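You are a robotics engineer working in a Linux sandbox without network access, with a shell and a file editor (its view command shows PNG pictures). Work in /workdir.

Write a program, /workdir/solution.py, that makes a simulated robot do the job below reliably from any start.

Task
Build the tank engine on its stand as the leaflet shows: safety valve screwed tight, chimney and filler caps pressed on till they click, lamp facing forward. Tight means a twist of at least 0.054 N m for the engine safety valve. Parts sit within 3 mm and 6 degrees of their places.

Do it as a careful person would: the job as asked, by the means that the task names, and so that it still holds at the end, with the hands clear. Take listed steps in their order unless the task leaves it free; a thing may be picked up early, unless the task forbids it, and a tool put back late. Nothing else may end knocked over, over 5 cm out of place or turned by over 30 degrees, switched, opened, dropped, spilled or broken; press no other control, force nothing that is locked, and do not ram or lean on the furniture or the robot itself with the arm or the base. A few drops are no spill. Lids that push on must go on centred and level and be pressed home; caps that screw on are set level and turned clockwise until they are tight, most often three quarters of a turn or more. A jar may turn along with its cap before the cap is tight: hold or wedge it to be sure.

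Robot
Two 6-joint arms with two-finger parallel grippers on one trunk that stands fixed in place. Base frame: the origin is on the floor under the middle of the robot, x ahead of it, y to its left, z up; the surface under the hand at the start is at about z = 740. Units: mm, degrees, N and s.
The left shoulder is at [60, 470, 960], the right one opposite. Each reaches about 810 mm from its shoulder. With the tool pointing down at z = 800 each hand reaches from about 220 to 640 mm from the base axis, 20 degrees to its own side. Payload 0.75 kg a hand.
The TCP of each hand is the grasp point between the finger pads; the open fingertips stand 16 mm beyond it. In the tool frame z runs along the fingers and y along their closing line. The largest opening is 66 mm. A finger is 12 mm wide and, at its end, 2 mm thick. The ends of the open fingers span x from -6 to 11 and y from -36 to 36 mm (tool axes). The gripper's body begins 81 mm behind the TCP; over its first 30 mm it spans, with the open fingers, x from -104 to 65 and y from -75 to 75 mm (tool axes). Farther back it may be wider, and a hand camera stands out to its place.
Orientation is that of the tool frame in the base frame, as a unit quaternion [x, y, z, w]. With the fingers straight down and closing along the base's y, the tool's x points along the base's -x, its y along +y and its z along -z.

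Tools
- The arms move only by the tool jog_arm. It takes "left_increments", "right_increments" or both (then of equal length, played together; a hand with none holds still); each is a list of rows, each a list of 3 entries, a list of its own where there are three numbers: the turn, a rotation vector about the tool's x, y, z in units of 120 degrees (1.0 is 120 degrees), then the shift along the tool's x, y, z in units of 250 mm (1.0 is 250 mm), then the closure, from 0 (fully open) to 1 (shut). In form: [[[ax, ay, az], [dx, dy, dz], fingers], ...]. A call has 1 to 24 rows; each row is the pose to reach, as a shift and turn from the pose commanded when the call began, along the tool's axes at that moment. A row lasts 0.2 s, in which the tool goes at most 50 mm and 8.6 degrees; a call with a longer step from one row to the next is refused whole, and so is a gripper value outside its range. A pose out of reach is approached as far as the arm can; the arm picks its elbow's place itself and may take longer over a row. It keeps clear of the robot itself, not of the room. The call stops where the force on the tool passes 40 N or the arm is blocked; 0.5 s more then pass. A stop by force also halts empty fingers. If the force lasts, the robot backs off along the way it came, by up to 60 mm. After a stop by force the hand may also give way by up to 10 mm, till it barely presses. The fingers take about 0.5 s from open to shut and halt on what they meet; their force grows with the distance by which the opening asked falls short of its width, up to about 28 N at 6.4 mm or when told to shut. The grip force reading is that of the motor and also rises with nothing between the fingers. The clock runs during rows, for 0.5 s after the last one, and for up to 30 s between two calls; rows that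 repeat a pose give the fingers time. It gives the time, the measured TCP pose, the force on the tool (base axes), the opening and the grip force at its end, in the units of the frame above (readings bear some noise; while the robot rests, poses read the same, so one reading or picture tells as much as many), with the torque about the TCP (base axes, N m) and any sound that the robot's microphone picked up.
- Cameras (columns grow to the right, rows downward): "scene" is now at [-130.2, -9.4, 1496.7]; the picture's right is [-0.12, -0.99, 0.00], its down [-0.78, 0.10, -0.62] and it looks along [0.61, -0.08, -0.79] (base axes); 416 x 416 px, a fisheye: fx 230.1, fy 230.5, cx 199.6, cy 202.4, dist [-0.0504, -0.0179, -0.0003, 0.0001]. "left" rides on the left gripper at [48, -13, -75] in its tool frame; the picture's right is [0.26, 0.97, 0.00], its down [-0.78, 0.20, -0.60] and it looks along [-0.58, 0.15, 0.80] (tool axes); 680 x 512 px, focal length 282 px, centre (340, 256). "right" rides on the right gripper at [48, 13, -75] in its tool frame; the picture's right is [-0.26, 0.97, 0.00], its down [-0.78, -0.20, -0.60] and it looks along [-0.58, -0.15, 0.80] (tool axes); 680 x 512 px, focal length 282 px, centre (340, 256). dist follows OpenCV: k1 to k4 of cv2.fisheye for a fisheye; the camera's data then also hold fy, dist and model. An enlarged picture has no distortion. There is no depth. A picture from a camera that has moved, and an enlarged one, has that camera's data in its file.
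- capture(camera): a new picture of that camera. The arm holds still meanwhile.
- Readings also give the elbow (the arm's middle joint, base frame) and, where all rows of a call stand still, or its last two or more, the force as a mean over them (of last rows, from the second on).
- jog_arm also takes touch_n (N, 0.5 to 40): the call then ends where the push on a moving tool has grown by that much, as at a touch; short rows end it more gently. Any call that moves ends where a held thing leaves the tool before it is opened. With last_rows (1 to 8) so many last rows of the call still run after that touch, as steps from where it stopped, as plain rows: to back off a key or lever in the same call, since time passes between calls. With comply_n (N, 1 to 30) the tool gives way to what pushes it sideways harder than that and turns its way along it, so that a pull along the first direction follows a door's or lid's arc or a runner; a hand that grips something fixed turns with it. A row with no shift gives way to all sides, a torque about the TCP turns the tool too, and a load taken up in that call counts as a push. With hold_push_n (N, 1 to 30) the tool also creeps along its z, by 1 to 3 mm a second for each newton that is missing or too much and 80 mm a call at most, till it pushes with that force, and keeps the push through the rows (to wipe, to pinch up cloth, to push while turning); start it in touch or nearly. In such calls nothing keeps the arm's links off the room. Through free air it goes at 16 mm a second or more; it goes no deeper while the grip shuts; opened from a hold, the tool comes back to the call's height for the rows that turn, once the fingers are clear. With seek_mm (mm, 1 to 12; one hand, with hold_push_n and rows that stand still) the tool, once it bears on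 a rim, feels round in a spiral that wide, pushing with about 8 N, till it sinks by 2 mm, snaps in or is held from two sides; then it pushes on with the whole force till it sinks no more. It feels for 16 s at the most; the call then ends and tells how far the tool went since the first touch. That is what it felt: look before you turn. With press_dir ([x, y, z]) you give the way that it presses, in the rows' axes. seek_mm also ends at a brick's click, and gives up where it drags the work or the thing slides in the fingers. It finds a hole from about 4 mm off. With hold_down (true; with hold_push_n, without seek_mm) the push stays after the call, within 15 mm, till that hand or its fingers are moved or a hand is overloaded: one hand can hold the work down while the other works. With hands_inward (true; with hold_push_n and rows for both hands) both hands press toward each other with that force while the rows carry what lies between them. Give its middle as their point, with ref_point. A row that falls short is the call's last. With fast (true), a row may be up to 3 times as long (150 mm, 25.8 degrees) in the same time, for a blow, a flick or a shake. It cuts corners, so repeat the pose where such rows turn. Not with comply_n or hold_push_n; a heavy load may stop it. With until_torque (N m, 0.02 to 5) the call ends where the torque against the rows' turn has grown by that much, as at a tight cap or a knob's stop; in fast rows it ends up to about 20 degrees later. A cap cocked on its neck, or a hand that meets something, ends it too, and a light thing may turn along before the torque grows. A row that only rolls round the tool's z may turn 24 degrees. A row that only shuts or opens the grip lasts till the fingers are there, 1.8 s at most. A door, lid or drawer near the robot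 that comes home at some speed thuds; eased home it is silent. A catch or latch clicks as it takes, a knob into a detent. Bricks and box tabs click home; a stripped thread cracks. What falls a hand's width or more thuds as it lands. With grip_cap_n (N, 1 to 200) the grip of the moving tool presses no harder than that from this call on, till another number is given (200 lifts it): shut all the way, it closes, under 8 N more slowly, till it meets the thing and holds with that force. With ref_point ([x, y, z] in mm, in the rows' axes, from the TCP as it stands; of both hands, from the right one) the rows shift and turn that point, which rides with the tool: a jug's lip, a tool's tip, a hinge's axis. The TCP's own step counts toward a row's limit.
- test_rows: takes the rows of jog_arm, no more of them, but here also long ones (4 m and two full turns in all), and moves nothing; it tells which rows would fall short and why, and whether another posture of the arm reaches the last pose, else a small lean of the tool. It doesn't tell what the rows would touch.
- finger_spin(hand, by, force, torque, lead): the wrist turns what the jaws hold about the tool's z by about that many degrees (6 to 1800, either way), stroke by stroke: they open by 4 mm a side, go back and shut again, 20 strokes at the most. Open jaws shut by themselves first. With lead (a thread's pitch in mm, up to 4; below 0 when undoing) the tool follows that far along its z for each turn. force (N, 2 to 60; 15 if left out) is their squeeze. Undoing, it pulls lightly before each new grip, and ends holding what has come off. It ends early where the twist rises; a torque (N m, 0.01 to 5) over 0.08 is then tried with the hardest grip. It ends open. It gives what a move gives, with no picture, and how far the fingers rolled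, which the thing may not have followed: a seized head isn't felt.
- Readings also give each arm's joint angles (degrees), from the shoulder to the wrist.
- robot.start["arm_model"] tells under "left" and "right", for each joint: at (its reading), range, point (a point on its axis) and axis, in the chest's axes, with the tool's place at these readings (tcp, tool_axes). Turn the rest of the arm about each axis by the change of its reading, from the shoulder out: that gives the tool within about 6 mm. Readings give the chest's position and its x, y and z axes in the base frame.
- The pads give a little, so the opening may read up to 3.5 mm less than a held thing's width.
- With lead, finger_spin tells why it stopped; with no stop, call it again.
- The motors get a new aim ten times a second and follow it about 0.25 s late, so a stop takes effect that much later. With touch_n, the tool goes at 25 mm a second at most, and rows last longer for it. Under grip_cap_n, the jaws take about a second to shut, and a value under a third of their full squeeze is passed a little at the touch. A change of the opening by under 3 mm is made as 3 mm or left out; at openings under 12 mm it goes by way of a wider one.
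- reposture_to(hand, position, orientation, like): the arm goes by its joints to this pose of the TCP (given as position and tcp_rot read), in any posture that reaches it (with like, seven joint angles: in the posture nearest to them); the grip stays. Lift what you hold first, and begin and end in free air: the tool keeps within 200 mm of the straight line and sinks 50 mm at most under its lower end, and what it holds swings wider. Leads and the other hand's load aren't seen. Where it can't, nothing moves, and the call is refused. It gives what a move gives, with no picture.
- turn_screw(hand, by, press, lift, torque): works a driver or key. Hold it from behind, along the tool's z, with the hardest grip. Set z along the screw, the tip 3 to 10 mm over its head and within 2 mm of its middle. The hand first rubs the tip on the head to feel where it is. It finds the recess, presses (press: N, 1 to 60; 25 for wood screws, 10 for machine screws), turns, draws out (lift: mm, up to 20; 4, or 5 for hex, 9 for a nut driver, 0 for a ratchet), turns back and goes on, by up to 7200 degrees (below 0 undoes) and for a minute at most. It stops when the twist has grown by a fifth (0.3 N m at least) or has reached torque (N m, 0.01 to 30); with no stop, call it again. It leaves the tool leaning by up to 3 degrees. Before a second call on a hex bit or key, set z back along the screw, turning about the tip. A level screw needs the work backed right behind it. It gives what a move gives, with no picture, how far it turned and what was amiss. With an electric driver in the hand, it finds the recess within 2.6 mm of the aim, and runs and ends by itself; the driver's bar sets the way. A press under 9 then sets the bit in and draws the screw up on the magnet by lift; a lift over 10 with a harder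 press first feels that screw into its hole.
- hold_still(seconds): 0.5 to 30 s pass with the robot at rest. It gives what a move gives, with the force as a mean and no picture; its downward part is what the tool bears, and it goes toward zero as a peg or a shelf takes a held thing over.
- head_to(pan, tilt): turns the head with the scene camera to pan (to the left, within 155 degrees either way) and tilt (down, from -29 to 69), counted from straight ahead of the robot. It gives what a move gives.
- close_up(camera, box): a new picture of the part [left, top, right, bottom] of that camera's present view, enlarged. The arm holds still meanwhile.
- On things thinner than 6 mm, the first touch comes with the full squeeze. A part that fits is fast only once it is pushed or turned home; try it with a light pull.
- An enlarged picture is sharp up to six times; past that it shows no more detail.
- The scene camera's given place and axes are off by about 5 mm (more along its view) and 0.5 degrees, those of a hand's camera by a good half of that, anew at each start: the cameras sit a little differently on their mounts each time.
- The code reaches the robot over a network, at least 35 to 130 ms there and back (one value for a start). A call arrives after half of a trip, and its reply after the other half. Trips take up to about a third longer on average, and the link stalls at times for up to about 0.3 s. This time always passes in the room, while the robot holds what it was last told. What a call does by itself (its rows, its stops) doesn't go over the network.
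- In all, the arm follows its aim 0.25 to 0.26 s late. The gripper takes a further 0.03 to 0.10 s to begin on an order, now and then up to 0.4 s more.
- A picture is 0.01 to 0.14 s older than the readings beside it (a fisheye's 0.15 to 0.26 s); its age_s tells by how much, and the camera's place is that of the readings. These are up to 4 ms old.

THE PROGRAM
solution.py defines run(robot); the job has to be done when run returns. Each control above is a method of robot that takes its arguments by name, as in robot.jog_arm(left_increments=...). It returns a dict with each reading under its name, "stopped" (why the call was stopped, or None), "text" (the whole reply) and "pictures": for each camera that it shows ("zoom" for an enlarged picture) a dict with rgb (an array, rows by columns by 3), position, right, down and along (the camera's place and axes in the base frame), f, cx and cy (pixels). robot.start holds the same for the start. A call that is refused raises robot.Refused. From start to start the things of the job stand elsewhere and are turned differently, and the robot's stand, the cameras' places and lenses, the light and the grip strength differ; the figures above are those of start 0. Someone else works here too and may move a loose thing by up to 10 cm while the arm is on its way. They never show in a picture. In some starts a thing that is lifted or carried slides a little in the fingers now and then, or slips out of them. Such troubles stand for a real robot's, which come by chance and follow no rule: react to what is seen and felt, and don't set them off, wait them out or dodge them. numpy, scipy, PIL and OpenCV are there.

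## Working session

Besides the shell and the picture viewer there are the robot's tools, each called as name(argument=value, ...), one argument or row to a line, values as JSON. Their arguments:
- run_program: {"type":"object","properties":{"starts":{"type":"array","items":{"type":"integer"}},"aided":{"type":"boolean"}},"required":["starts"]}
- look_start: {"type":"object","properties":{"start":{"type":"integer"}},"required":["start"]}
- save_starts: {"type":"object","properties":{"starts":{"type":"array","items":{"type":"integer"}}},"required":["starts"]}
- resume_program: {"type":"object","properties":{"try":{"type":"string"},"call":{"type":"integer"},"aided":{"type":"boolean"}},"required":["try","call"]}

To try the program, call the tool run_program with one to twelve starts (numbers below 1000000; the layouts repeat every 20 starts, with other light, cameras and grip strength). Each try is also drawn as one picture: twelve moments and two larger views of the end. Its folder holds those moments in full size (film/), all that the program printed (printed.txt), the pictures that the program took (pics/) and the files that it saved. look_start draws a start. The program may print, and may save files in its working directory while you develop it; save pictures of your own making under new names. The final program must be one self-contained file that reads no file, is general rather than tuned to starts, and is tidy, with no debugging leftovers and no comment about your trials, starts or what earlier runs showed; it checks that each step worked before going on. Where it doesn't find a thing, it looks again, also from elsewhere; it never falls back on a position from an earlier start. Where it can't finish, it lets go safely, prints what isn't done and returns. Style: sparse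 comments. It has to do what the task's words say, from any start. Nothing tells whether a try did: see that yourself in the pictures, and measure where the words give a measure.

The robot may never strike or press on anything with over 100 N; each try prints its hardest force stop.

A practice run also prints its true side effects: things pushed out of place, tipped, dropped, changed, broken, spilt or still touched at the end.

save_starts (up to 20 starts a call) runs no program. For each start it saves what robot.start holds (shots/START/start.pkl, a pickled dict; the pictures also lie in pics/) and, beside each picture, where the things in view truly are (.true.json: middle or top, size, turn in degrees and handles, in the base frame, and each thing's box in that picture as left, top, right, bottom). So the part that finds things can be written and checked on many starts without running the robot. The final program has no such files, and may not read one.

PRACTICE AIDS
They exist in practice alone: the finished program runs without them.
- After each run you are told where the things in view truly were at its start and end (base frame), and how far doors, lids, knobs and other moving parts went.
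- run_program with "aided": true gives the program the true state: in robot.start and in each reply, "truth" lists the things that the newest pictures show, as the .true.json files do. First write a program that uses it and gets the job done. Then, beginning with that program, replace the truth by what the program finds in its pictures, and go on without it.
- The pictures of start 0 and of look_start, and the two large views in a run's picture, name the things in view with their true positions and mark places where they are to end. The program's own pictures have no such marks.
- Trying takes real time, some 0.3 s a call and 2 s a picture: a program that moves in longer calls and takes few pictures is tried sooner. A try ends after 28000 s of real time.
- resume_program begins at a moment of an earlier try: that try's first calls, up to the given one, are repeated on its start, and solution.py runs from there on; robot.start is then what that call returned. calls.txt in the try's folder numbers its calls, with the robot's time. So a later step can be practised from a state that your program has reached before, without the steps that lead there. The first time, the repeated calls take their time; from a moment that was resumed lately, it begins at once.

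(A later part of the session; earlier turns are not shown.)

View /workdir/v/all.png

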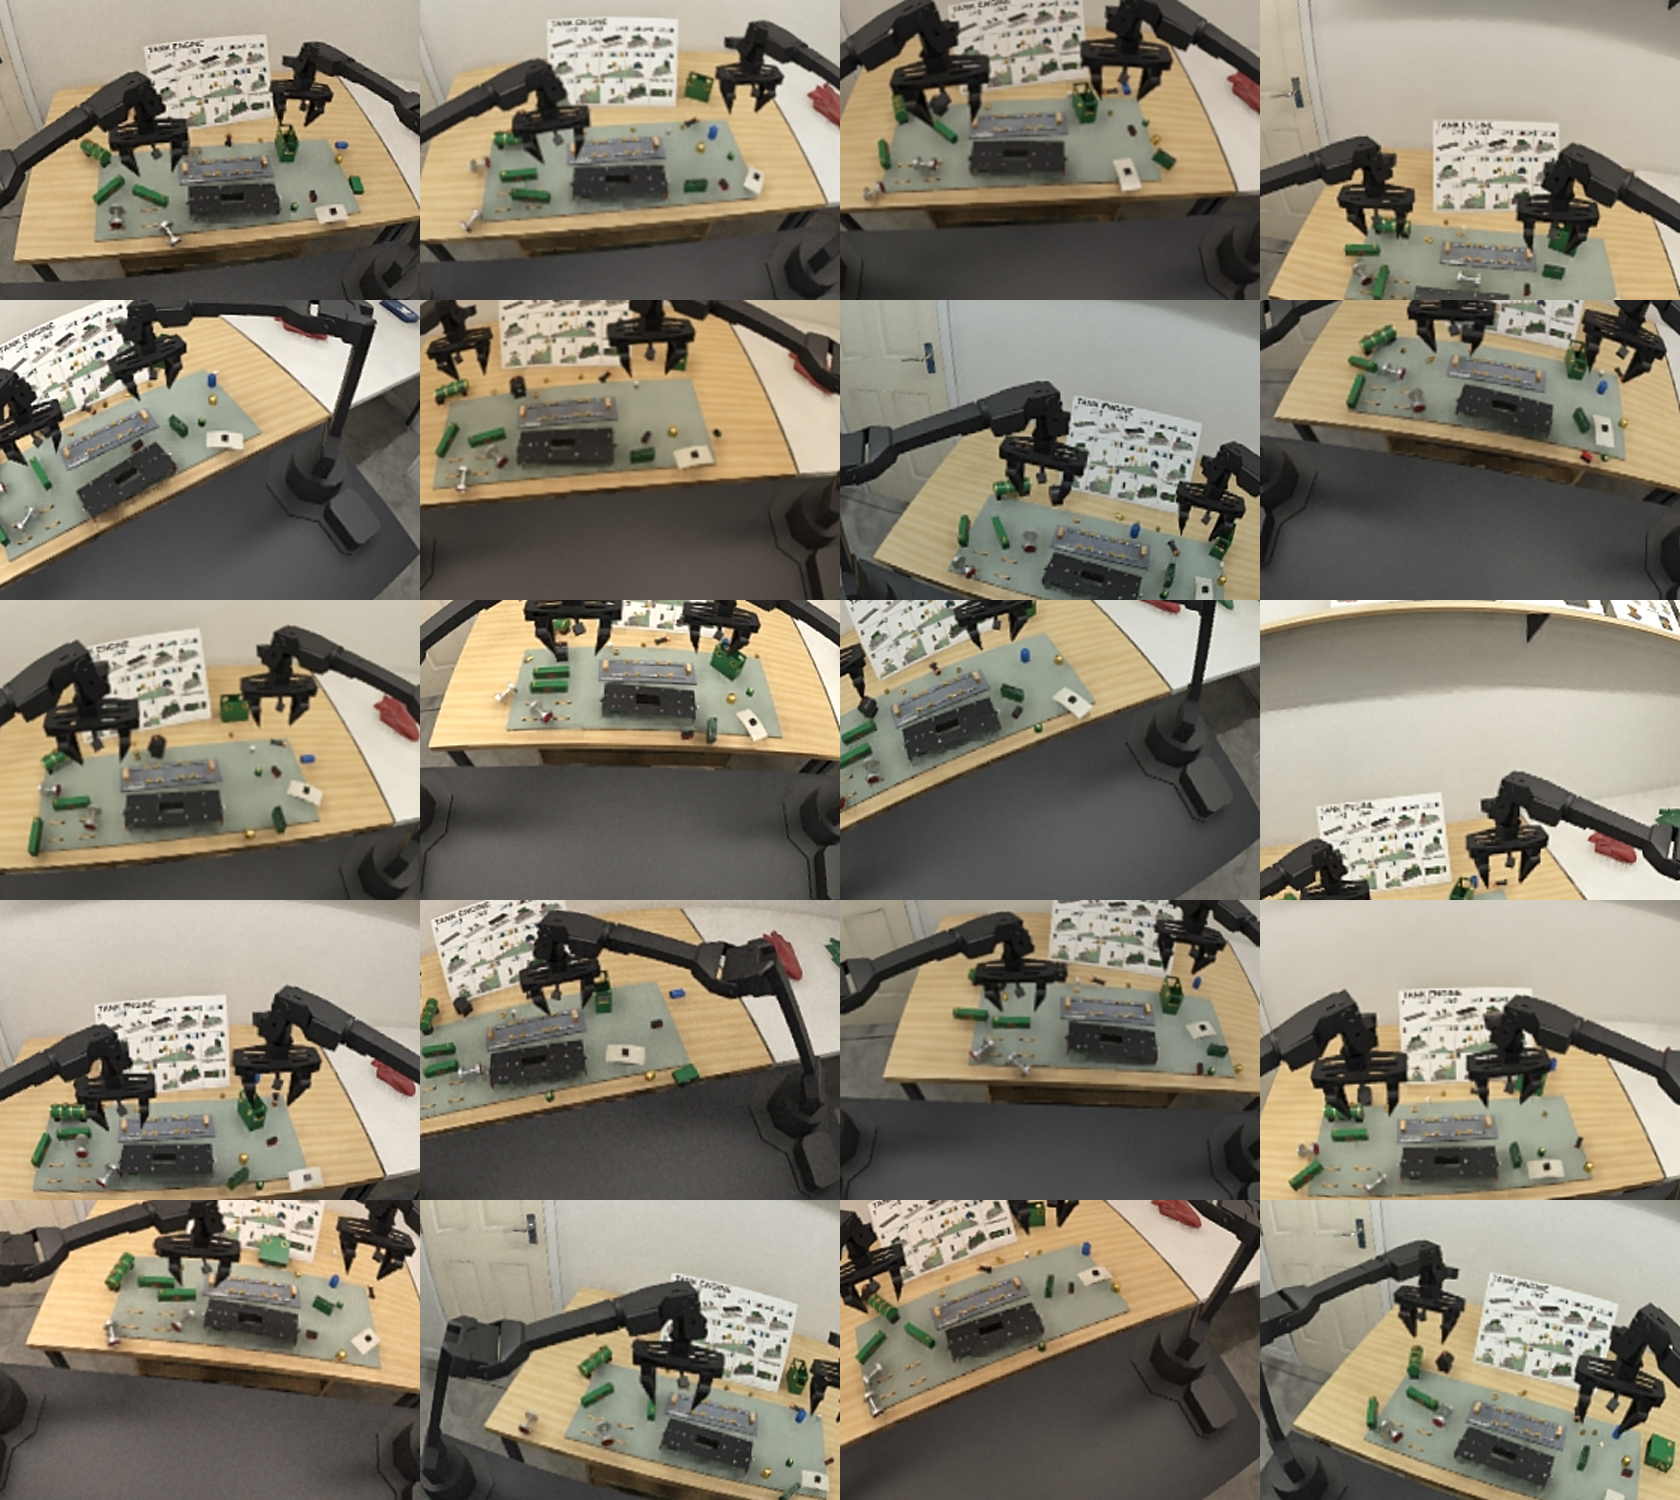

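```bash
cd /workdir; python3 -c "
import json,collections
D=collections.defaultdict(list)
for s in range(20):
    t=json.load(open(f'shots/{s}/pics/000_scene.true.json'))['things']
    for o in t: D[o['name']].append((s,o))
for n,l in D.items():
    print('==',n,l[0][1]['size'],len(l))
    print('  '+' | '.join(f\"{s}:{int(o['centre'][0])},{int(o['centre'][1])},{int(o['centre'][2])} y{int(o['yaw'])}\"+(f\" T{o['tilt']}\" if o['tilt'] else '') for s,o in l))
"

```

```text
== wheelset [42.0, 57.0, 42.0] 40
  0:385,136,771 y-90 T3 | 0:321,-2,765 y-65 T13 | 1:514,319,765 y177 T13 | 1:327,317,765 y-139 T13 | 2:397,268,770 y169 T14 | 2:325,411,765 y-165 T13 | 3:403,310,770 y-47 T7 | 3:431,20,770 y-8 T6 | 4:351,159,770 y-145 | 4:484,224,770 y176 | 5:288,346,765 y82 T17 | 5:342,253,770 y133 T17 | 6:292,349,770 y153 T26 | 6:429,213,770 y-72 T14 | 7:465,302,770 y-13 T24 | 7:373,211,770 y-64 T7 | 8:463,314,770 y-15 | 8:353,181,770 y-100 | 9:369,203,770 y136 T55 | 9:445,317,765 y40 T13 | 10:305,327,770 y141 T1 | 10:335,201,771 y-90 T3 | 11:471,315,770 y25 T37 | 11:354,232,770 y-101 T23 | 12:462,260,770 y96 T20 | 12:361,179,770 y59 T69 | 13:329,466,765 y8 T13 | 13:373,249,770 y0 T35 | 14:361,164,770 y-133 T25 | 14:322,65,765 y149 T13 | 15:415,364,765 y-3 T13 | 15:305,157,770 y40 T14 | 16:325,276,765 y114 T13 | 16:380,99,770 y57 T20 | 17:359,190,770 y120 T23 | 17:332,407,761 y93 T81 | 18:293,229,765 y-82 T17 | 18:379,210,770 y-158 T6 | 19:320,377,770 y-25 T64 | 19:422,271,770 y-95 T21
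== engine chassis [260.0, 92.0, 42.0] 20
  0:400,-178,770 y-94 | 1:400,-78,770 y-94 | 2:400,22,770 y-94 | 3:335,33,765 y90 T15 | 4:313,-116,770 y97 | 5:350,72,770 y-94 | 6:350,22,770 y-94 | 7:387,-16,770 y-94 | 8:350,-28,770 y-94 | 9:400,-78,770 y-94 | 10:350,-28,770 y-94 | 11:400,22,770 y-94 | 12:400,22,770 y-94 | 13:350,72,770 y-94 | 14:400,-178,770 y-94 | 15:350,-28,770 y-94 | 16:400,-78,770 y-94 | 17:400,-78,770 y-94 | 18:350,-128,770 y-94 | 19:350,72,770 y-94
== side tank [105.0, 21.0, 36.0] 40
  0:449,44,767 y57 | 0:485,161,767 y134 | 1:460,195,767 y-90 | 1:387,158,767 y-102 | 2:516,233,767 y-134 | 2:451,408,765 y21 T16 | 3:389,253,767 y-179 | 3:495,339,767 y99 | 4:468,81,767 y-171 | 4:375,249,767 y-167 | 5:413,291,767 y-80 | 5:426,419,767 y160 | 6:412,408,765 y22 T16 | 6:438,304,767 y38 | 7:387,391,767 y3 | 7:492,410,766 y69 T9 | 8:410,245,767 y-90 | 8:317,342,767 y177 | 9:460,195,767 y-90 | 9:515,195,767 y-89 | 10:410,245,767 y-90 | 10:477,216,767 y89 | 11:376,415,764 y-26 T12 | 11:515,295,767 y-89 | 12:458,390,767 y-11 | 12:515,295,767 y-89 | 13:410,345,767 y-90 | 13:477,358,767 y82 | 14:460,95,767 y-90 | 14:491,216,765 y-103 T8 | 15:333,357,766 y-53 T10 | 15:465,245,767 y-89 | 16:471,129,767 y-82 | 16:515,195,767 y-89 | 17:505,100,767 y11 | 17:487,257,767 y146 | 18:437,58,767 y30 | 18:471,202,767 y120 | 19:462,352,767 y76 | 19:363,465,764 y-153 T12
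== smokebox [41.0, 48.0, 71.0] 20
  0:623,-64,784 y78 | 1:678,195,775 y42 | 2:608,254,784 y56 | 3:695,267,775 y122 | 4:624,25,765 y-83 T77 | 5:575,211,784 y11 | 6:640,195,764 y117 T81 | 7:685,129,760 y31 T90 | 8:570,-3,784 y162 | 9:590,174,784 y-86 | 10:539,168,784 y139 | 11:627,278,784 y175 | 12:731,301,775 y169 | 13:635,293,760 y-131 T86 | 14:669,-39,775 y2 | 15:608,214,775 y7 | 16:666,205,780 y-128 T12 | 17:720,189,775 y50 | 18:683,178,775 y170 | 19:630,349,775 y177
== engine boiler [114.0, 42.0, 67.0] 20
  0:635,210,779 y43 T6 | 1:590,220,782 y-94 | 2:623,389,779 y22 T6 | 3:590,270,782 y-94 | 4:585,233,779 y-15 T6 | 5:635,451,760 y101 T81 | 6:610,331,779 y-54 T6 | 7:591,394,779 y133 T6 | 8:576,297,782 y-55 | 9:750,218,773 y-123 | 10:619,334,779 y-1 T6 | 11:668,364,779 y-33 T6 | 12:590,320,782 y-94 | 13:620,403,779 y175 T6 | 14:630,185,779 y-112 T6 | 15:540,270,782 y-94 | 16:542,307,779 y165 T6 | 17:607,306,779 y-26 T6 | 18:584,139,779 y-154 T6 | 19:591,435,779 y21 T6
== gas tank [26.0, 26.0, 49.0] 20
  0:602,-607,753 y178 T90 | 1:563,-382,773 y-79 | 2:685,-333,753 y-92 T90 | 3:665,-236,764 y61 | 4:509,-487,773 y-82 | 5:698,-200,764 y-112 | 6:553,-65,773 y-94 | 7:547,-291,773 y134 | 8:491,-447,753 y-178 T90 | 9:673,-337,764 y-44 | 10:499,-301,773 y167 | 11:686,-275,764 y130 | 12:724,-287,764 y159 | 13:522,-357,753 y-176 T90 | 14:699,-517,764 y-78 | 15:727,-411,764 y-29 | 16:610,-335,773 y-171 | 17:591,-365,773 y13 | 18:536,-505,773 y-172 | 19:546,-223,773 y-150
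== engine cab [45.0, 88.0, 84.0] 20
  0:585,-380,791 y-94 | 1:774,-395,782 y-29 | 2:574,-173,791 y-79 | 3:588,-259,791 y157 | 4:713,-422,782 y37 | 5:679,-287,782 y78 | 6:575,-343,791 y-107 | 7:615,-205,791 y96 | 8:710,-260,782 y-177 | 9:564,-320,791 y-45 | 10:705,-382,782 y24 | 11:599,-211,791 y-126 | 12:548,-231,791 y106 | 13:535,-130,791 y-94 | 14:585,-380,791 y-94 | 15:631,-305,786 y156 T13 | 16:689,-143,779 y-6 T63 | 17:757,-358,782 y94 | 18:767,-420,782 y-16 | 19:520,-373,762 y83 T90
== coal bunker [19.0, 60.0, 36.0] 20
  0:429,-582,749 y82 T90 | 1:373,-277,767 y178 | 2:386,-376,764 y147 T12 | 3:476,-215,767 y-10 | 4:400,-310,767 y100 | 5:307,-116,767 y5 | 6:423,-180,767 y-94 | 7:407,-222,767 y-63 | 8:286,-288,767 y-90 | 9:323,-238,766 y84 T16 | 10:385,-213,767 y131 | 11:353,-303,767 y73 | 12:333,-158,767 y35 | 13:250,-284,749 y-167 T90 | 14:404,-504,767 y-3 | 15:366,-204,767 y92 | 16:500,-286,767 y153 | 17:317,-325,764 y-130 T14 | 18:433,-326,767 y57 | 19:423,-130,767 y-94
== cab roof [53.0, 96.0, 25.0] 20
  0:331,-453,761 y179 | 1:388,-466,760 y56 T13 | 2:347,-259,761 y97 | 3:354,-387,761 y-143 | 4:301,-395,761 y146 | 5:300,-249,761 y7 | 6:399,-289,761 y-87 | 7:400,-290,761 y-86 | 8:367,-391,761 y-33 | 9:359,-362,761 y-65 | 10:299,-345,761 y-68 | 11:437,-343,761 y176 | 12:316,-344,758 y-176 T20 | 13:336,-150,761 y-18 | 14:485,-474,761 y-163 | 15:320,-279,761 y-4 | 16:410,-417,761 y-140 | 17:375,-416,761 y0 | 18:429,-475,761 y1 | 19:307,-232,761 y-100
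== steam dome [25.0, 25.0, 27.0] 20
  0:532,-557,762 y-95 | 1:513,-330,762 y101 | 2:463,-375,757 y-23 T23 | 3:315,-272,753 y-30 | 4:444,-449,762 y-152 | 5:381,-209,762 y92 | 6:448,-349,762 y169 | 7:443,-356,762 y-173 | 8:264,-209,757 y103 T22 | 9:441,-315,762 y-97 | 10:451,-385,762 y-156 | 11:399,-164,762 y-33 | 12:399,-184,762 y-41 | 13:264,-195,757 y-87 T23 | 14:356,-575,757 y-12 T23 | 15:310,-402,762 y-142 | 16:344,-327,762 y-9 | 17:366,-254,762 y161 | 18:362,-507,762 y31 | 19:460,-260,762 y59
== sand dome [21.0, 21.0, 23.0] 19
  0:368,-346,760 y-92 | 1:477,-417,760 y172 | 2:528,-358,760 y160 | 3:297,-174,750 y68 T129 | 4:388,-377,760 y48 | 5:374,-337,750 y-44 T129 | 6:365,-173,760 y-138 | 7:316,-295,755 y51 T28 | 8:455,-276,760 y-5 | 9:476,-382,760 y84 | 10:267,-233,751 y-101 | 11:335,-348,760 y109 | 12:317,-215,751 y-104 | 14:337,-470,760 y-34 | 15:376,-280,760 y122 | 16:526,-346,760 y178 | 17:418,-326,760 y-37 | 18:269,-225,751 y63 | 19:286,-137,760 y-140
== head lamp [14.0, 14.0, 25.0] 15
  0:613,-113,761 y154 | 2:650,-141,752 y139 | 5:557,-134,761 y140 | 7:618,-296,761 y7 | 8:540,-278,761 y137 | 9:632,30,761 y-60 | 10:624,-201,752 y114 | 11:571,-288,761 y21 | 12:654,178,752 y-127 | 13:545,123,761 y-13 | 15:585,18,761 y71 | 16:771,-365,752 y-171 | 17:613,-440,761 y-130 | 18:603,-329,752 y-120 | 19:489,-176,761 y-29
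== footplate toolbox [31.0, 16.0, 18.0] 20
  0:398,-414,758 y-180 | 1:376,-362,758 y-162 | 2:495,-306,758 y-167 | 3:417,-139,758 y-179 | 4:406,-189,758 y109 | 5:368,-136,758 y-38 | 6:303,-380,748 y29 T89 | 7:309,-242,748 y67 T89 | 8:449,-327,758 y21 | 9:316,-176,749 y-74 | 10:328,-202,758 y128 | 11:449,-192,758 y-98 | 12:450,-276,758 y108 | 13:415,-257,758 y91 | 14:342,-431,758 y170 | 15:394,-398,758 y-36 | 16:396,-244,758 y89 | 17:456,-471,754 y-54 T21 | 18:411,-384,758 y-28 | 19:422,-266,758 y-91
== engine safety valve [17.0, 16.0, 31.0] 19
  0:665,92,748 y-167 T90 | 1:654,124,748 y3 T90 | 2:653,316,748 y177 T90 | 3:569,152,757 y-20 T90 | 4:609,-255,748 y162 T90 | 5:601,297,751 y-92 T58 | 7:540,216,757 y-123 T90 | 8:560,60,767 y-90 | 9:582,277,757 y46 T90 | 10:602,180,748 y145 T90 | 11:665,178,748 y64 T90 | 12:609,146,757 y124 T90 | 13:534,461,750 y176 T103 | 14:564,123,757 y102 T90 | 15:572,142,757 y73 T90 | 16:622,-219,757 y91 T90 | 17:669,84,748 y97 T90 | 18:618,-245,748 y-57 T90 | 19:608,85,748 y-131 T90
== engine chimney [22.0, 22.0, 48.0] 6
  1:626,-334,759 y116 T87 | 3:696,-140,750 y107 T87 | 4:618,-120,750 y-59 T87 | 6:527,-190,759 y-51 T87 | 13:613,58,750 y73 T87 | 14:660,-159,750 y-112 T87
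== filler cap [15.0, 15.0, 13.0] 1
  6:601,-138,746 y14
```

```bash
cd /workdir; cat > solution.py <<'EOF'
import numpy as np, os, sys, time
from scipy.spatial.transform import Rotation as Rot
def pose(r,h): return np.array(r[h+'_position']), Rot.from_quat(r[h+'_tcp_rot']).as_matrix()
def goto(robot,r,h,p,R,g=0.0):
    p0,R0=pose(r,h)
    dv=R0.T@(np.array(p)-p0); rv=Rot.from_matrix(R0.T@R).as_rotvec(degrees=True)
    n=int(max(np.linalg.norm(dv)/35,np.linalg.norm(rv)/7,1))+1
    rows=[[list(rv*k/n/120),list(dv*k/n/250),g] for k in range(1,n+1)]
    return robot.jog_arm(**{h+'_increments':rows})
def run(robot):
    print(os.getcwd(), os.listdir('.'), sys.version, os.cpu_count())
    t=time.time(); a=np.random.rand(500,500); 
    for i in range(20): a@a
    print(time.time()-t)
    r=robot.start
    D=np.diag([-1.,1,-1])
    r=goto(robot,r,'left',[350,300,1000],D)
    print(r['text']); print(r.keys())
    R=Rot.from_euler('z',-8,degrees=True).as_matrix()@Rot.from_euler('y',-60,degrees=True).as_matrix()@D
    r=goto(robot,r,'right',[560,-190,960],R)
    print(r['text']); print(r.keys())
    r=robot.capture(camera='right')
    print(r['text'], r.keys())
    r=robot.capture(camera='scene')
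EOF
```

```text
(no output)
```

run_program(
  starts=[0],
  aided=true,
)

```text
start 0: the program ran to its end; ended at 5 s after 4 calls; force stops 0; side effects: none; picture: runs/003_start0/film.png
truly, at the start (base frame, mm): wheelset middle [385.0, 136.0, 771.0], turned -90.0 degrees; wheelset middle [321.0, -2.0, 765.0], turned -65.0 degrees; engine chassis middle [400.0, -178.0, 770.0], turned -94.0 degrees; side tank middle [449.0, 44.0, 767.0], turned 57.0 degrees; side tank middle [485.0, 161.0, 767.0], turned 134.0 degrees; smokebox middle [623.0, -64.0, 784.0], turned 78.0 degrees; engine boiler middle [635.0, 210.0, 779.0], turned 43.0 degrees; gas tank middle [602.0, -607.0, 753.0], turned 178.0 degrees; engine cab middle [585.0, -380.0, 791.0], turned -94.0 degrees; coal bunker middle [429.0, -582.0, 749.0], turned 82.0 degrees; cab roof middle [331.0, -453.0, 761.0], turned 179.0 degrees; steam dome middle [532.0, -557.0, 762.0], turned -95.0 degrees; sand dome middle [368.0, -346.0, 760.0], turned -92.0 degrees; head lamp middle [613.0, -113.0, 761.0], turned 154.0 degrees; footplate toolbox middle [398.0, -414.0, 758.0], turned -180.0 degrees; engine safety valve middle [665.0, 92.0, 748.0], turned -167.0 degrees
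truly, at the end (base frame, mm): wheelset middle [385.0, 136.0, 771.0], turned -90.0 degrees; wheelset middle [321.0, -2.0, 765.0], turned -65.0 degrees; engine chassis middle [400.0, -178.0, 770.0], turned -94.0 degrees; side tank middle [449.0, 44.0, 767.0], turned 57.0 degrees; side tank middle [485.0, 161.0, 767.0], turned 134.0 degrees; smokebox middle [623.0, -64.0, 784.0], turned 78.0 degrees; engine boiler middle [635.0, 210.0, 779.0], turned 43.0 degrees; gas tank middle [602.0, -607.0, 753.0], turned 178.0 degrees; engine cab middle [585.0, -380.0, 791.0], turned -94.0 degrees; coal bunker middle [429.0, -582.0, 749.0], turned 82.0 degrees; cab roof middle [331.0, -453.0, 761.0], turned 179.0 degrees; head lamp middle [613.0, -113.0, 761.0], turned 154.0 degrees; engine safety valve middle [665.0, 92.0, 748.0], turned -167.0 degrees; filler cap middle [653.0, -319.0, 746.0], turned -90.0 degrees; filler cap middle [686.0, -423.0, 746.0], turned -151.0 degrees; erecting stand middle [530.0, -180.0, 766.0], turned -90.0 degrees
0.1092679500579834
time_s: 2.3
left_position: [348.2, 298.8, 997.0]
left_tcp_rot: [-0.001, 1.0, 0.0, -0.009]
left_force: [5.4, -4.0, 1.7]
left_ft_torque: [0.17, 0.13, 0.02]
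left_width: 66.0
left_grip_force: 0.1
left_joint angles: [30.4, -2.6, 0.0, 105.3, 0.5, 78.3, 30.4]
left_elbow: [99.2, 447.0, 1261.9]
right_position: [465.5, -326.0, 987.7]
right_tcp_rot: [-0.001, 1.0, -0.002, -0.004]
right_force: [-0.4, -0.2, 0.2]
right_ft_torque: [0.02, -0.03, 0.03]
right_width: 66.0
right_grip_force: 0.2
right_joint angles: [19.6, 15.2, 0.0, 83.7, 0.0, 81.7, 19.4]
right_elbow: [188.0, -423.8, 1233.8]
left joints allow a turn about the tool's z of: [200.0, -140.0]
chest position: [-0.0, -0.0, 960.1]
chest axes: [[1.0, 0.0, 0.0], [0.0, 1.0, 0.0], [0.0, 0.0, 1.0]]
head pan, tilt: [-7.0, 52.0]
dict_keys(['stopped', 'text', 'time_s', 'left_position', 'left_tcp_rot', 'left_force', 'left_ft_torque', 'left_width', 'left_grip_force', 'left_joint angles', 'left_elbow', 'right_position', 'right_tcp_rot', 'right_force', 'right_ft_torque', 'right_width', 'right_grip_force', 'right_joint angles', 'right_elbow', "left joints allow a turn about the tool's z of", 'chest position', 'chest axes', 'head pan, tilt', 'truth', 'pictures'])
time_s: 4.8
left_position: [348.1, 300.1, 996.8]
left_tcp_rot: [0.0, 1.0, -0.001, -0.007]
left_force: [5.6, -4.0, 2.1]
left_ft_torque: [0.1, 0.13, 0.02]
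left_width: 66.0
left_grip_force: 0.1
left_joint angles: [30.3, -2.9, 0.0, 105.6, 0.5, 78.0, 30.1]
left_elbow: [97.8, 448.2, 1262.9]
right_position: [557.8, -193.1, 961.2]
right_tcp_rot: [0.062, 0.865, -0.034, 0.497]
right_force: [-6.8, -6.4, 0.6]
right_ft_torque: [0.14, 0.04, 0.11]
right_width: 66.0
right_grip_force: 0.0
right_joint angles: [42.6, 25.2, 0.0, 93.5, -74.9, 43.8, 101.3]
right_elbow: [194.0, -347.0, 1206.0]
right joints allow a turn about the tool's z of: [70.0, -270.0]
chest position: [-0.0, -0.0, 960.1]
chest axes: [[1.0, 0.0, 0.0], [0.0, 1.0, 0.0], [0.0, 0.0, 1.0]]
head pan, tilt: [-7.0, 52.0]
dict_keys(['stopped', 'text', 'time_s', 'left_position', 'left_tcp_rot', 'left_force', 'left_ft_torque', 'left_width', 'left_grip_force', 'left_joint angles', 'left_elbow', 'right_position', 'right_tcp_rot', 'right_force', 'right_ft_torque', 'right_width', 'right_grip_force', 'right_joint angles', 'right_elbow', "right joints allow a turn about the tool's z of", 'chest position', 'chest axes', 'head pan, tilt', 'truth', 'pictures'])
taken dict_keys(['stopped', 'text', 'taken', 'truth', 'pictures'])
```

```bash
cd /workdir; head -3 runs/003_start0/printed.txt; ls runs/003_start0 runs/003_start0/pics
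```

```text
/workdir/runs/003_start0 ['.link', 'solution.py', 'printed.txt', 'pics'] 3.13.15 (main, Aug  5 2026, 12:25:43) [GCC 15.3.0] 2
0.1092679500579834
time_s: 2.3
runs/003_start0:
calls.txt
film
film.png
pics
printed.txt
solution.py

runs/003_start0/pics:
000_left.json
000_left.png
000_right.json
000_right.png
000_scene.json
000_scene.png
003_right.json
003_right.png
004_scene.json
004_scene.png
```

View /workdir/runs/003_start0/film.png

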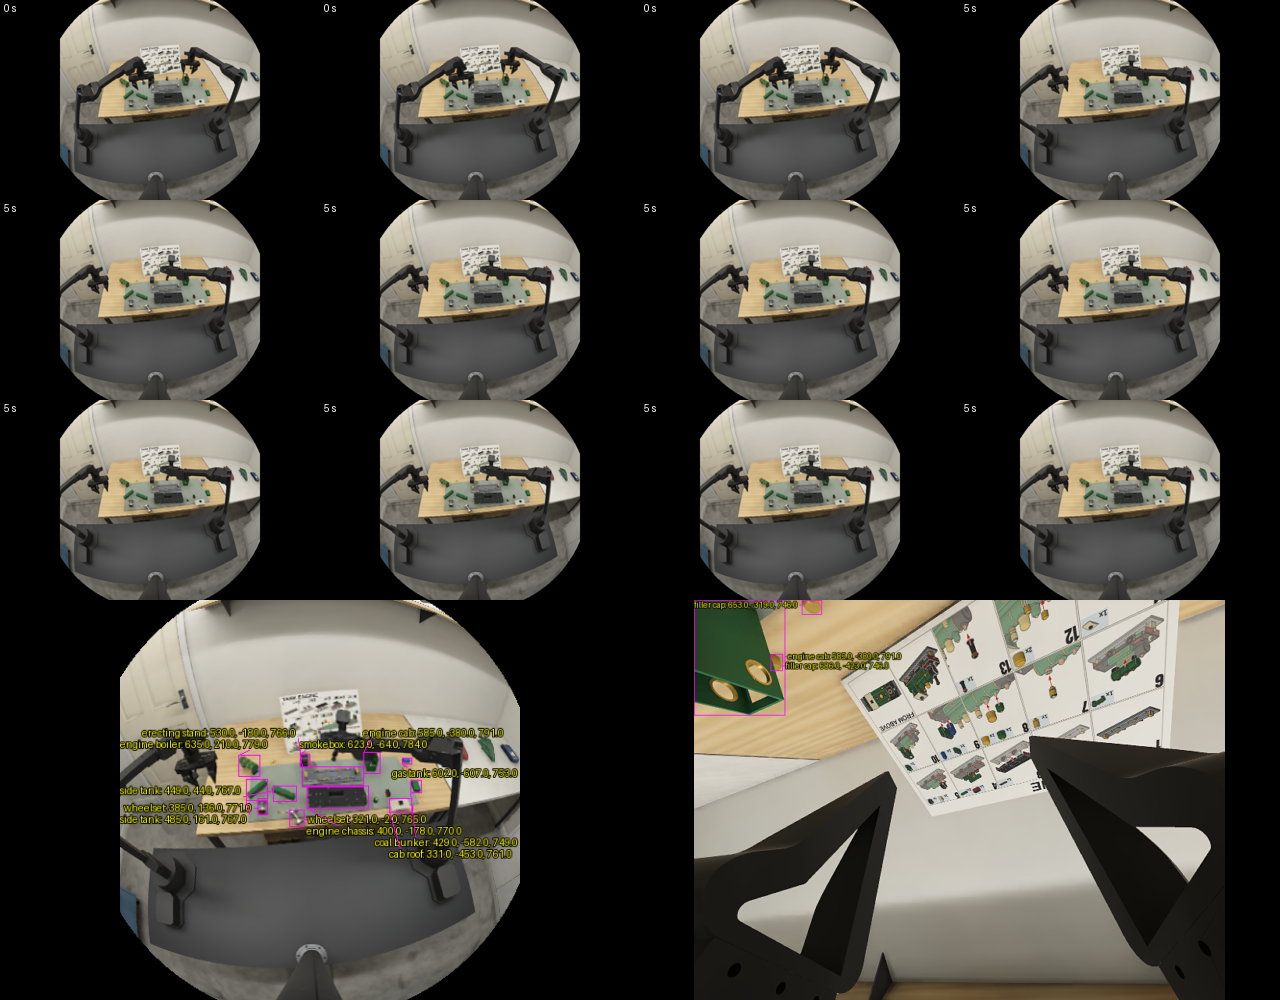

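```bash
cd /workdir; python3 - <<'EOF'
s=open('solution.py').read()
s=s[:s.index('def run')]+'''
def run(robot):
    r=robot.start
    D=np.diag([-1.,1,-1])
    r=goto(robot,r,'left',[350,300,1000],D)
    R=Rot.from_euler('z',-2,degrees=True).as_matrix()@Rot.from_euler('y',-72,degrees=True).as_matrix()@D
    r=goto(robot,r,'right',[560,-150,930],R)
    r=robot.capture(camera='right')
    for y in (0,80,160):
        for x in range(170,600,108):
            robot.close_up(camera='right',box=[x,y,x+114,y+86])
'''
open('solution.py','w').write(s)
EOF
```

```text
(no output)
```

run_program(
  starts=[0],
)

```text
start 0: the program ran to its end; ended at 7 s after 15 calls; force stops 0; side effects: none; picture: runs/004_start0/film.png
truly, at the start (base frame, mm): wheelset middle [385.0, 136.0, 771.0], turned -90.0 degrees; wheelset middle [321.0, -2.0, 765.0], turned -65.0 degrees; engine chassis middle [400.0, -178.0, 770.0], turned -94.0 degrees; side tank middle [449.0, 44.0, 767.0], turned 57.0 degrees; side tank middle [485.0, 161.0, 767.0], turned 134.0 degrees; smokebox middle [623.0, -64.0, 784.0], turned 78.0 degrees; engine boiler middle [635.0, 210.0, 779.0], turned 43.0 degrees; gas tank middle [602.0, -607.0, 753.0], turned 178.0 degrees; engine cab middle [585.0, -380.0, 791.0], turned -94.0 degrees; coal bunker middle [429.0, -582.0, 749.0], turned 82.0 degrees; cab roof middle [331.0, -453.0, 761.0], turned 179.0 degrees; steam dome middle [532.0, -557.0, 762.0], turned -95.0 degrees; sand dome middle [368.0, -346.0, 760.0], turned -92.0 degrees; head lamp middle [613.0, -113.0, 761.0], turned 154.0 degrees; footplate toolbox middle [398.0, -414.0, 758.0], turned -180.0 degrees; engine safety valve middle [665.0, 92.0, 748.0], turned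 -167.0 degrees
truly, at the end (base frame, mm): wheelset middle [385.0, 136.0, 771.0], turned -90.0 degrees; wheelset middle [321.0, -2.0, 765.0], turned -65.0 degrees; engine chassis middle [400.0, -178.0, 770.0], turned -94.0 degrees; side tank middle [449.0, 44.0, 767.0], turned 57.0 degrees; side tank middle [485.0, 161.0, 767.0], turned 134.0 degrees; smokebox middle [623.0, -64.0, 784.0], turned 78.0 degrees; engine boiler middle [635.0, 210.0, 779.0], turned 43.0 degrees; engine cab middle [585.0, -380.0, 791.0], turned -94.0 degrees; coal bunker middle [429.0, -582.0, 749.0], turned 82.0 degrees; cab roof middle [331.0, -453.0, 761.0], turned 179.0 degrees; head lamp middle [613.0, -113.0, 761.0], turned 154.0 degrees; engine safety valve middle [665.0, 92.0, 748.0], turned -167.0 degrees; filler cap middle [653.0, -319.0, 746.0], turned -90.0 degrees; filler cap middle [686.0, -423.0, 746.0], turned -151.0 degrees; erecting stand middle [530.0, -180.0, 766.0], turned -90.0 degrees; tank engine board middle [485.0, -180.0, 750.0], turned -90.0 degrees
```

View /workdir/runs/004_start0/pics/003_right.png

```text
The path /workdir/runs/004_start0/pics/003_right.png does not exist. Please provide a valid path.
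```

```bash
cd /workdir; ls runs runs/*_start0/pics | tail -50
```

```text
004_zoom.json
004_zoom.png
005_zoom.json
005_zoom.png

runs/003_start0/pics:
000_left.json
000_left.png
000_right.json
000_right.png
000_scene.json
000_scene.png
003_right.json
003_right.png
004_scene.json
004_scene.png

runs/004_start0/pics:
000_left.json
000_left.png
000_right.json
000_right.png
000_scene.json
000_scene.png
004_right.json
004_right.png
005_zoom.json
005_zoom.png
006_zoom.json
006_zoom.png
007_zoom.json
007_zoom.png
008_zoom.json
008_zoom.png
009_zoom.json
009_zoom.png
010_zoom.json
010_zoom.png
011_zoom.json
011_zoom.png
012_zoom.json
012_zoom.png
013_zoom.json
013_zoom.png
014_zoom.json
014_zoom.png
015_zoom.json
015_zoom.png
016_zoom.json
016_zoom.png
```

```bash
cd /workdir; cat > v/leaf.py <<'EOF'
import json,cv2,numpy as np,glob
d='runs/004_start0/pics/'
c0=json.load(open(d+'004_right.json'))
S=6
big=cv2.resize(cv2.imread(d+'004_right.png'),None,fx=S,fy=S)
for f in sorted(glob.glob(d+'*zoom.json')):
    c=json.load(open(f)); im=cv2.imread(f[:-4]+'png')
    k=S*c0['f']/c['f']
    A=np.array([[k,0,S*c0['cx']-k*c['cx']],[0,k,S*c0['cy']-k*c['cy']]])
    w=cv2.warpAffine(im,A,big.shape[1::-1]); m=cv2.warpAffine(np.ones(im.shape[:2],np.uint8),A,big.shape[1::-1])
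    m=cv2.erode(m,np.ones((5,5)))>0
    big[m]=w[m]
cv2.imwrite('v/big.png',big)
cv2.imwrite('v/bigs.png',cv2.resize(big,None,fx=.25,fy=.25,interpolation=cv2.INTER_AREA))
EOF
python3 v/leaf.py
```

```text
(no output)
```

View /workdir/v/bigs.png

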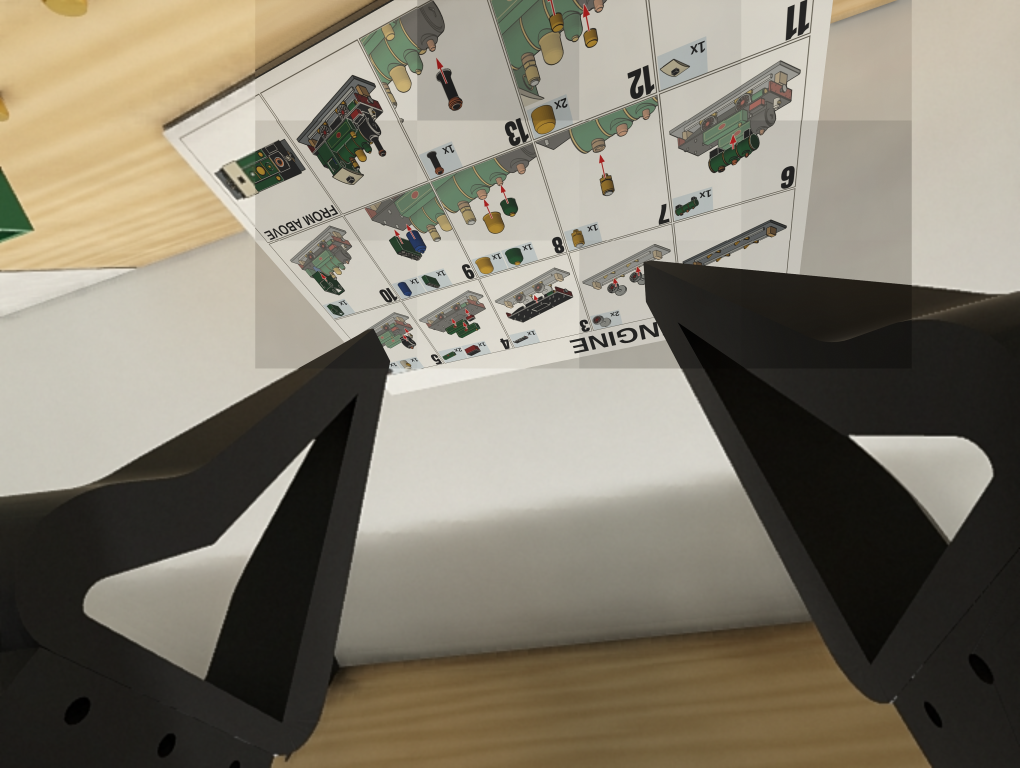

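```bash
cd /workdir; python3 - <<'EOF'
s=open('solution.py').read()
s=s[:s.index('def run')]+'''
def run(robot):
    r=robot.start
    D=np.diag([-1.,1,-1])
    r=goto(robot,r,'left',[350,300,1000],D)
    R=Rot.from_euler('z',12,degrees=True).as_matrix()@Rot.from_euler('y',-38,degrees=True).as_matrix()@D
    r=goto(robot,r,'right',[660,-140,1080],R)
    r=robot.capture(camera='right')
    for y in (0,80,160):
        for x in range(170,600,108):
            robot.close_up(camera='right',box=[x,y,x+114,y+86])
'''
open('solution.py','w').write(s)
EOF
```

```text
(no output)
```

run_program(
  starts=[0],
)

```text
start 0: the program ran to its end; ended at 7 s after 15 calls; force stops 0; side effects: none; picture: runs/005_start0/film.png
truly, at the start (base frame, mm): wheelset middle [385.0, 136.0, 771.0], turned -90.0 degrees; wheelset middle [321.0, -2.0, 765.0], turned -65.0 degrees; engine chassis middle [400.0, -178.0, 770.0], turned -94.0 degrees; side tank middle [449.0, 44.0, 767.0], turned 57.0 degrees; side tank middle [485.0, 161.0, 767.0], turned 134.0 degrees; smokebox middle [623.0, -64.0, 784.0], turned 78.0 degrees; engine boiler middle [635.0, 210.0, 779.0], turned 43.0 degrees; gas tank middle [602.0, -607.0, 753.0], turned 178.0 degrees; engine cab middle [585.0, -380.0, 791.0], turned -94.0 degrees; coal bunker middle [429.0, -582.0, 749.0], turned 82.0 degrees; cab roof middle [331.0, -453.0, 761.0], turned 179.0 degrees; steam dome middle [532.0, -557.0, 762.0], turned -95.0 degrees; sand dome middle [368.0, -346.0, 760.0], turned -92.0 degrees; head lamp middle [613.0, -113.0, 761.0], turned 154.0 degrees; footplate toolbox middle [398.0, -414.0, 758.0], turned -180.0 degrees; engine safety valve middle [665.0, 92.0, 748.0], turned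 -167.0 degrees
truly, at the end (base frame, mm): wheelset middle [385.0, 136.0, 771.0], turned -90.0 degrees; wheelset middle [321.0, -2.0, 765.0], turned -65.0 degrees; engine chassis middle [400.0, -178.0, 770.0], turned -94.0 degrees; side tank middle [449.0, 44.0, 767.0], turned 57.0 degrees; side tank middle [485.0, 161.0, 767.0], turned 134.0 degrees; smokebox middle [623.0, -64.0, 784.0], turned 78.0 degrees; engine boiler middle [635.0, 210.0, 779.0], turned 43.0 degrees; engine cab middle [585.0, -380.0, 791.0], turned -94.0 degrees; coal bunker middle [429.0, -582.0, 749.0], turned 82.0 degrees; cab roof middle [331.0, -453.0, 761.0], turned 179.0 degrees; head lamp middle [613.0, -113.0, 761.0], turned 154.0 degrees; engine safety valve middle [665.0, 92.0, 748.0], turned -167.0 degrees; filler cap middle [686.0, -423.0, 746.0], turned -151.0 degrees; erecting stand middle [530.0, -180.0, 766.0], turned -90.0 degrees; leaflet middle [838.0, -181.0, 873.0], turned -82.0 degrees; tank engine board middle [485.0, -180.0, 750.0], turned -90.0 degrees
```

```bash
cd /workdir; ls runs/005_start0/pics | grep right; sed -i 's/004_start0/005_start0/' v/leaf.py; python3 v/leaf.py
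```

```text
000_right.json
000_right.png
003_right.json
003_right.pngTraceback (most recent call last):
  File "/workdir/v/leaf.py", line 3, in <module>
    c0=json.load(open(d+'004_right.json'))
                 ~~~~^^^^^^^^^^^^^^^^^^^^
FileNotFoundError: [Errno 2] No such file or directory: 'runs/005_start0/pics/004_right.json'
```

View /workdir/v/bigs.png

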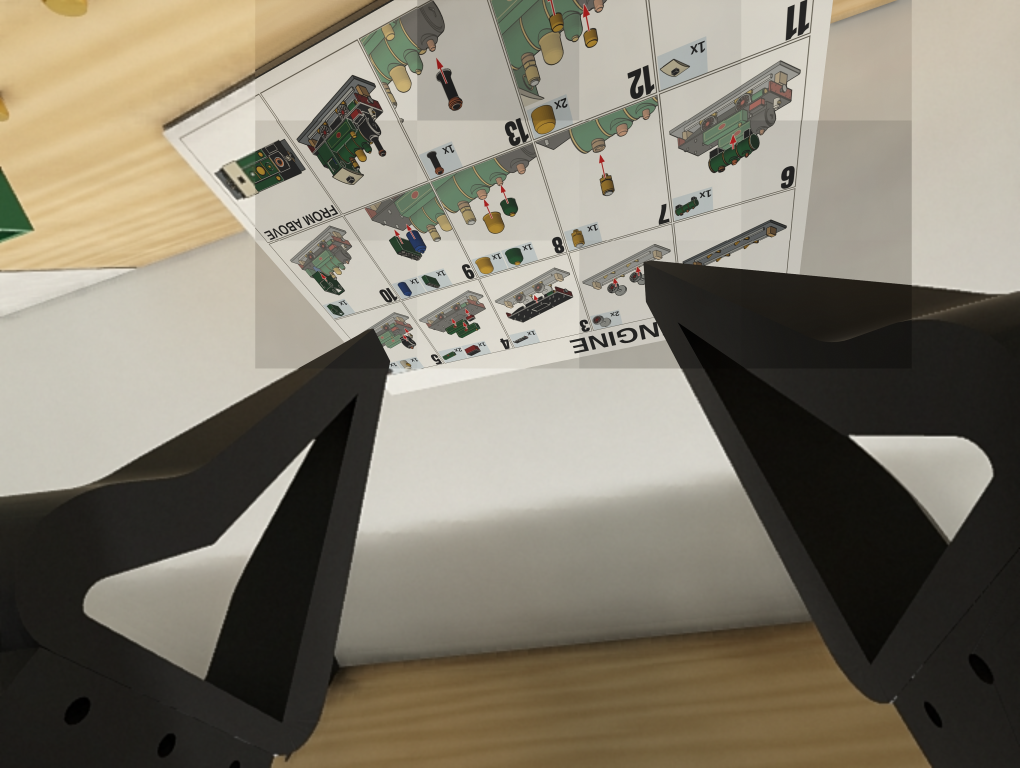

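```bash
cd /workdir; sed -i 's/004_right/003_right/' v/leaf.py; python3 v/leaf.py
```

```text
(no output)
```

View /workdir/v/bigs.png

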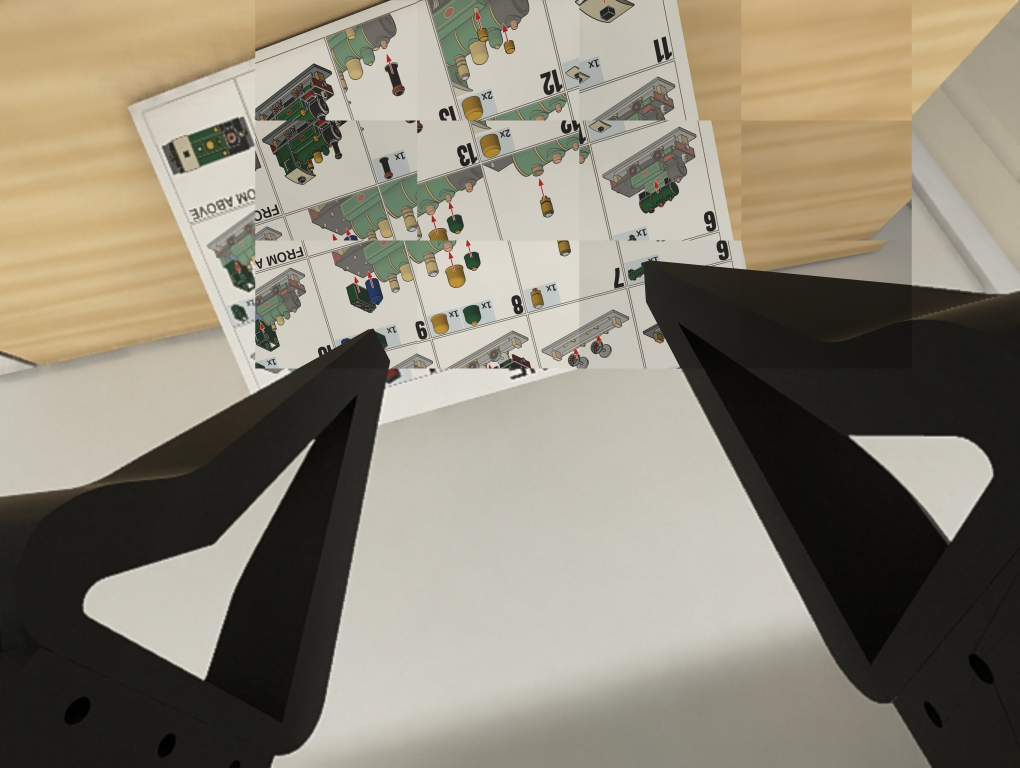

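```bash
cd /workdir; cat runs/005_start0/calls.txt | head -5; for f in runs/005_start0/pics/0{03,04,05,06,08,10,12,15}*.json; do cat $f; echo; done; echo;  for f in runs/004_start0/pics/0{04,05,16}*.json; do cat $f; echo; done; cat runs/004_start0/calls.txt | head -5
```

```text
1 2.3 s jog_arm
2 4.6 s jog_arm
3 4.8 s capture
4 4.9 s close_up
5 5.0 s close_up
{"position": [543.9, -174.1, 1095.1], "right": [0.0565, 0.9901, 0.1288], "down": [0.3999, -0.1406, 0.9057], "along": [0.9149, 0.0003, -0.4039], "f": 281.8, "cx": 340.0, "cy": 256.0, "age_s": 0.036}
{"position": [545.6, -173.2, 1087.8], "right": [0.0579, 0.9908, 0.1224], "down": [0.4085, -0.1354, 0.9027], "along": [0.9109, -0.0022, -0.4126], "f": 1677.5, "cx": 1012.7, "cy": 1524.1, "age_s": 0.019}
{"position": [546.9, -172.5, 1083.8], "right": [0.0573, 0.991, 0.121], "down": [0.4109, -0.1339, 0.9018], "along": [0.9099, -0.002, -0.415], "f": 1677.5, "cx": 369.8, "cy": 1524.1, "age_s": 0.026}

{"position": [547.0, -172.4, 1086.1], "right": [0.0558, 0.9906, 0.1249], "down": [0.4045, -0.1368, 0.9043], "along": [0.9129, 0.0, -0.4083], "f": 1677.5, "cx": -916.2, "cy": 1524.1, "age_s": 0.049}
{"position": [547.0, -172.4, 1086.3], "right": [0.0556, 0.9905, 0.1251], "down": [0.4041, -0.1369, 0.9044], "along": [0.913, 0.0002, -0.408], "f": 1677.5, "cx": 369.8, "cy": 1047.8, "age_s": 0.048}
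{"position": [547.0, -172.4, 1086.4], "right": [0.0555, 0.9905, 0.1253], "down": [0.4038, -0.137, 0.9045], "along": [0.9132, 0.0003, -0.4077], "f": 1677.5, "cx": -916.2, "cy": 1047.8, "age_s": 0.024}
{"position": [546.6, -172.3, 1084.3], "right": [0.056, 0.991, 0.1211], "down": [0.4097, -0.1334, 0.9024], "along": [0.9104, -0.0009, -0.4136], "f": 1677.5, "cx": -273.2, "cy": 571.5, "age_s": 0.047}

{"position": [473.4, -137.3, 909.4], "right": [0.1172, 0.9647, 0.2359], "down": [-0.3307, -0.1861, 0.9253], "along": [0.9365, -0.1864, 0.2971], "f": 281.8, "cx": 340.0, "cy": 256.0, "age_s": 0.049}
{"position": [473.6, -137.1, 908.9], "right": [0.1172, 0.9647, 0.2357], "down": [-0.3312, -0.1857, 0.9251], "along": [0.9363, -0.1865, 0.2977], "f": 1677.5, "cx": 1012.7, "cy": 1524.1, "age_s": 0.022}
{"position": [473.8, -136.7, 908.7], "right": [0.117, 0.9647, 0.2359], "down": [-0.332, -0.1859, 0.9248], "along": [0.936, -0.1866, 0.2984], "f": 1677.5, "cx": -916.2, "cy": 571.5, "age_s": 0.022}
1 2.3 s jog_arm
2 5.2 s jog_arm
3 5.3 s capture
4 5.5 s close_up
5 5.6 s close_upcat: 'runs/005_start0/pics/006*.json': No such file or directory
```

```bash
cd /workdir; python3 - <<'EOF'
s=open('solution.py').read()
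s=s[:s.index('def run')]+'''
def run(robot):
    r=robot.start
    D=np.diag([-1.,1,-1])
    r=goto(robot,r,'left',[350,300,1000],D)
    R=Rot.from_euler('z',12,degrees=True).as_matrix()@Rot.from_euler('y',-38,degrees=True).as_matrix()@D
    r=goto(robot,r,'right',[640,-150,1080],R)
    for i in range(6):
        print(r['time_s'],r['right_position'],r['right_joint angles'])
        r=robot.hold_still(seconds=0.5)
    t=time.time()
    r=robot.capture(camera='right')
    for y in (0,80,160):
        for x in range(100,500,108):
            robot.close_up(camera='right',box=[x,y,x+114,y+86])
    print(time.time()-t)
'''
open('solution.py','w').write(s)
EOF
```

```text
(no output)
```

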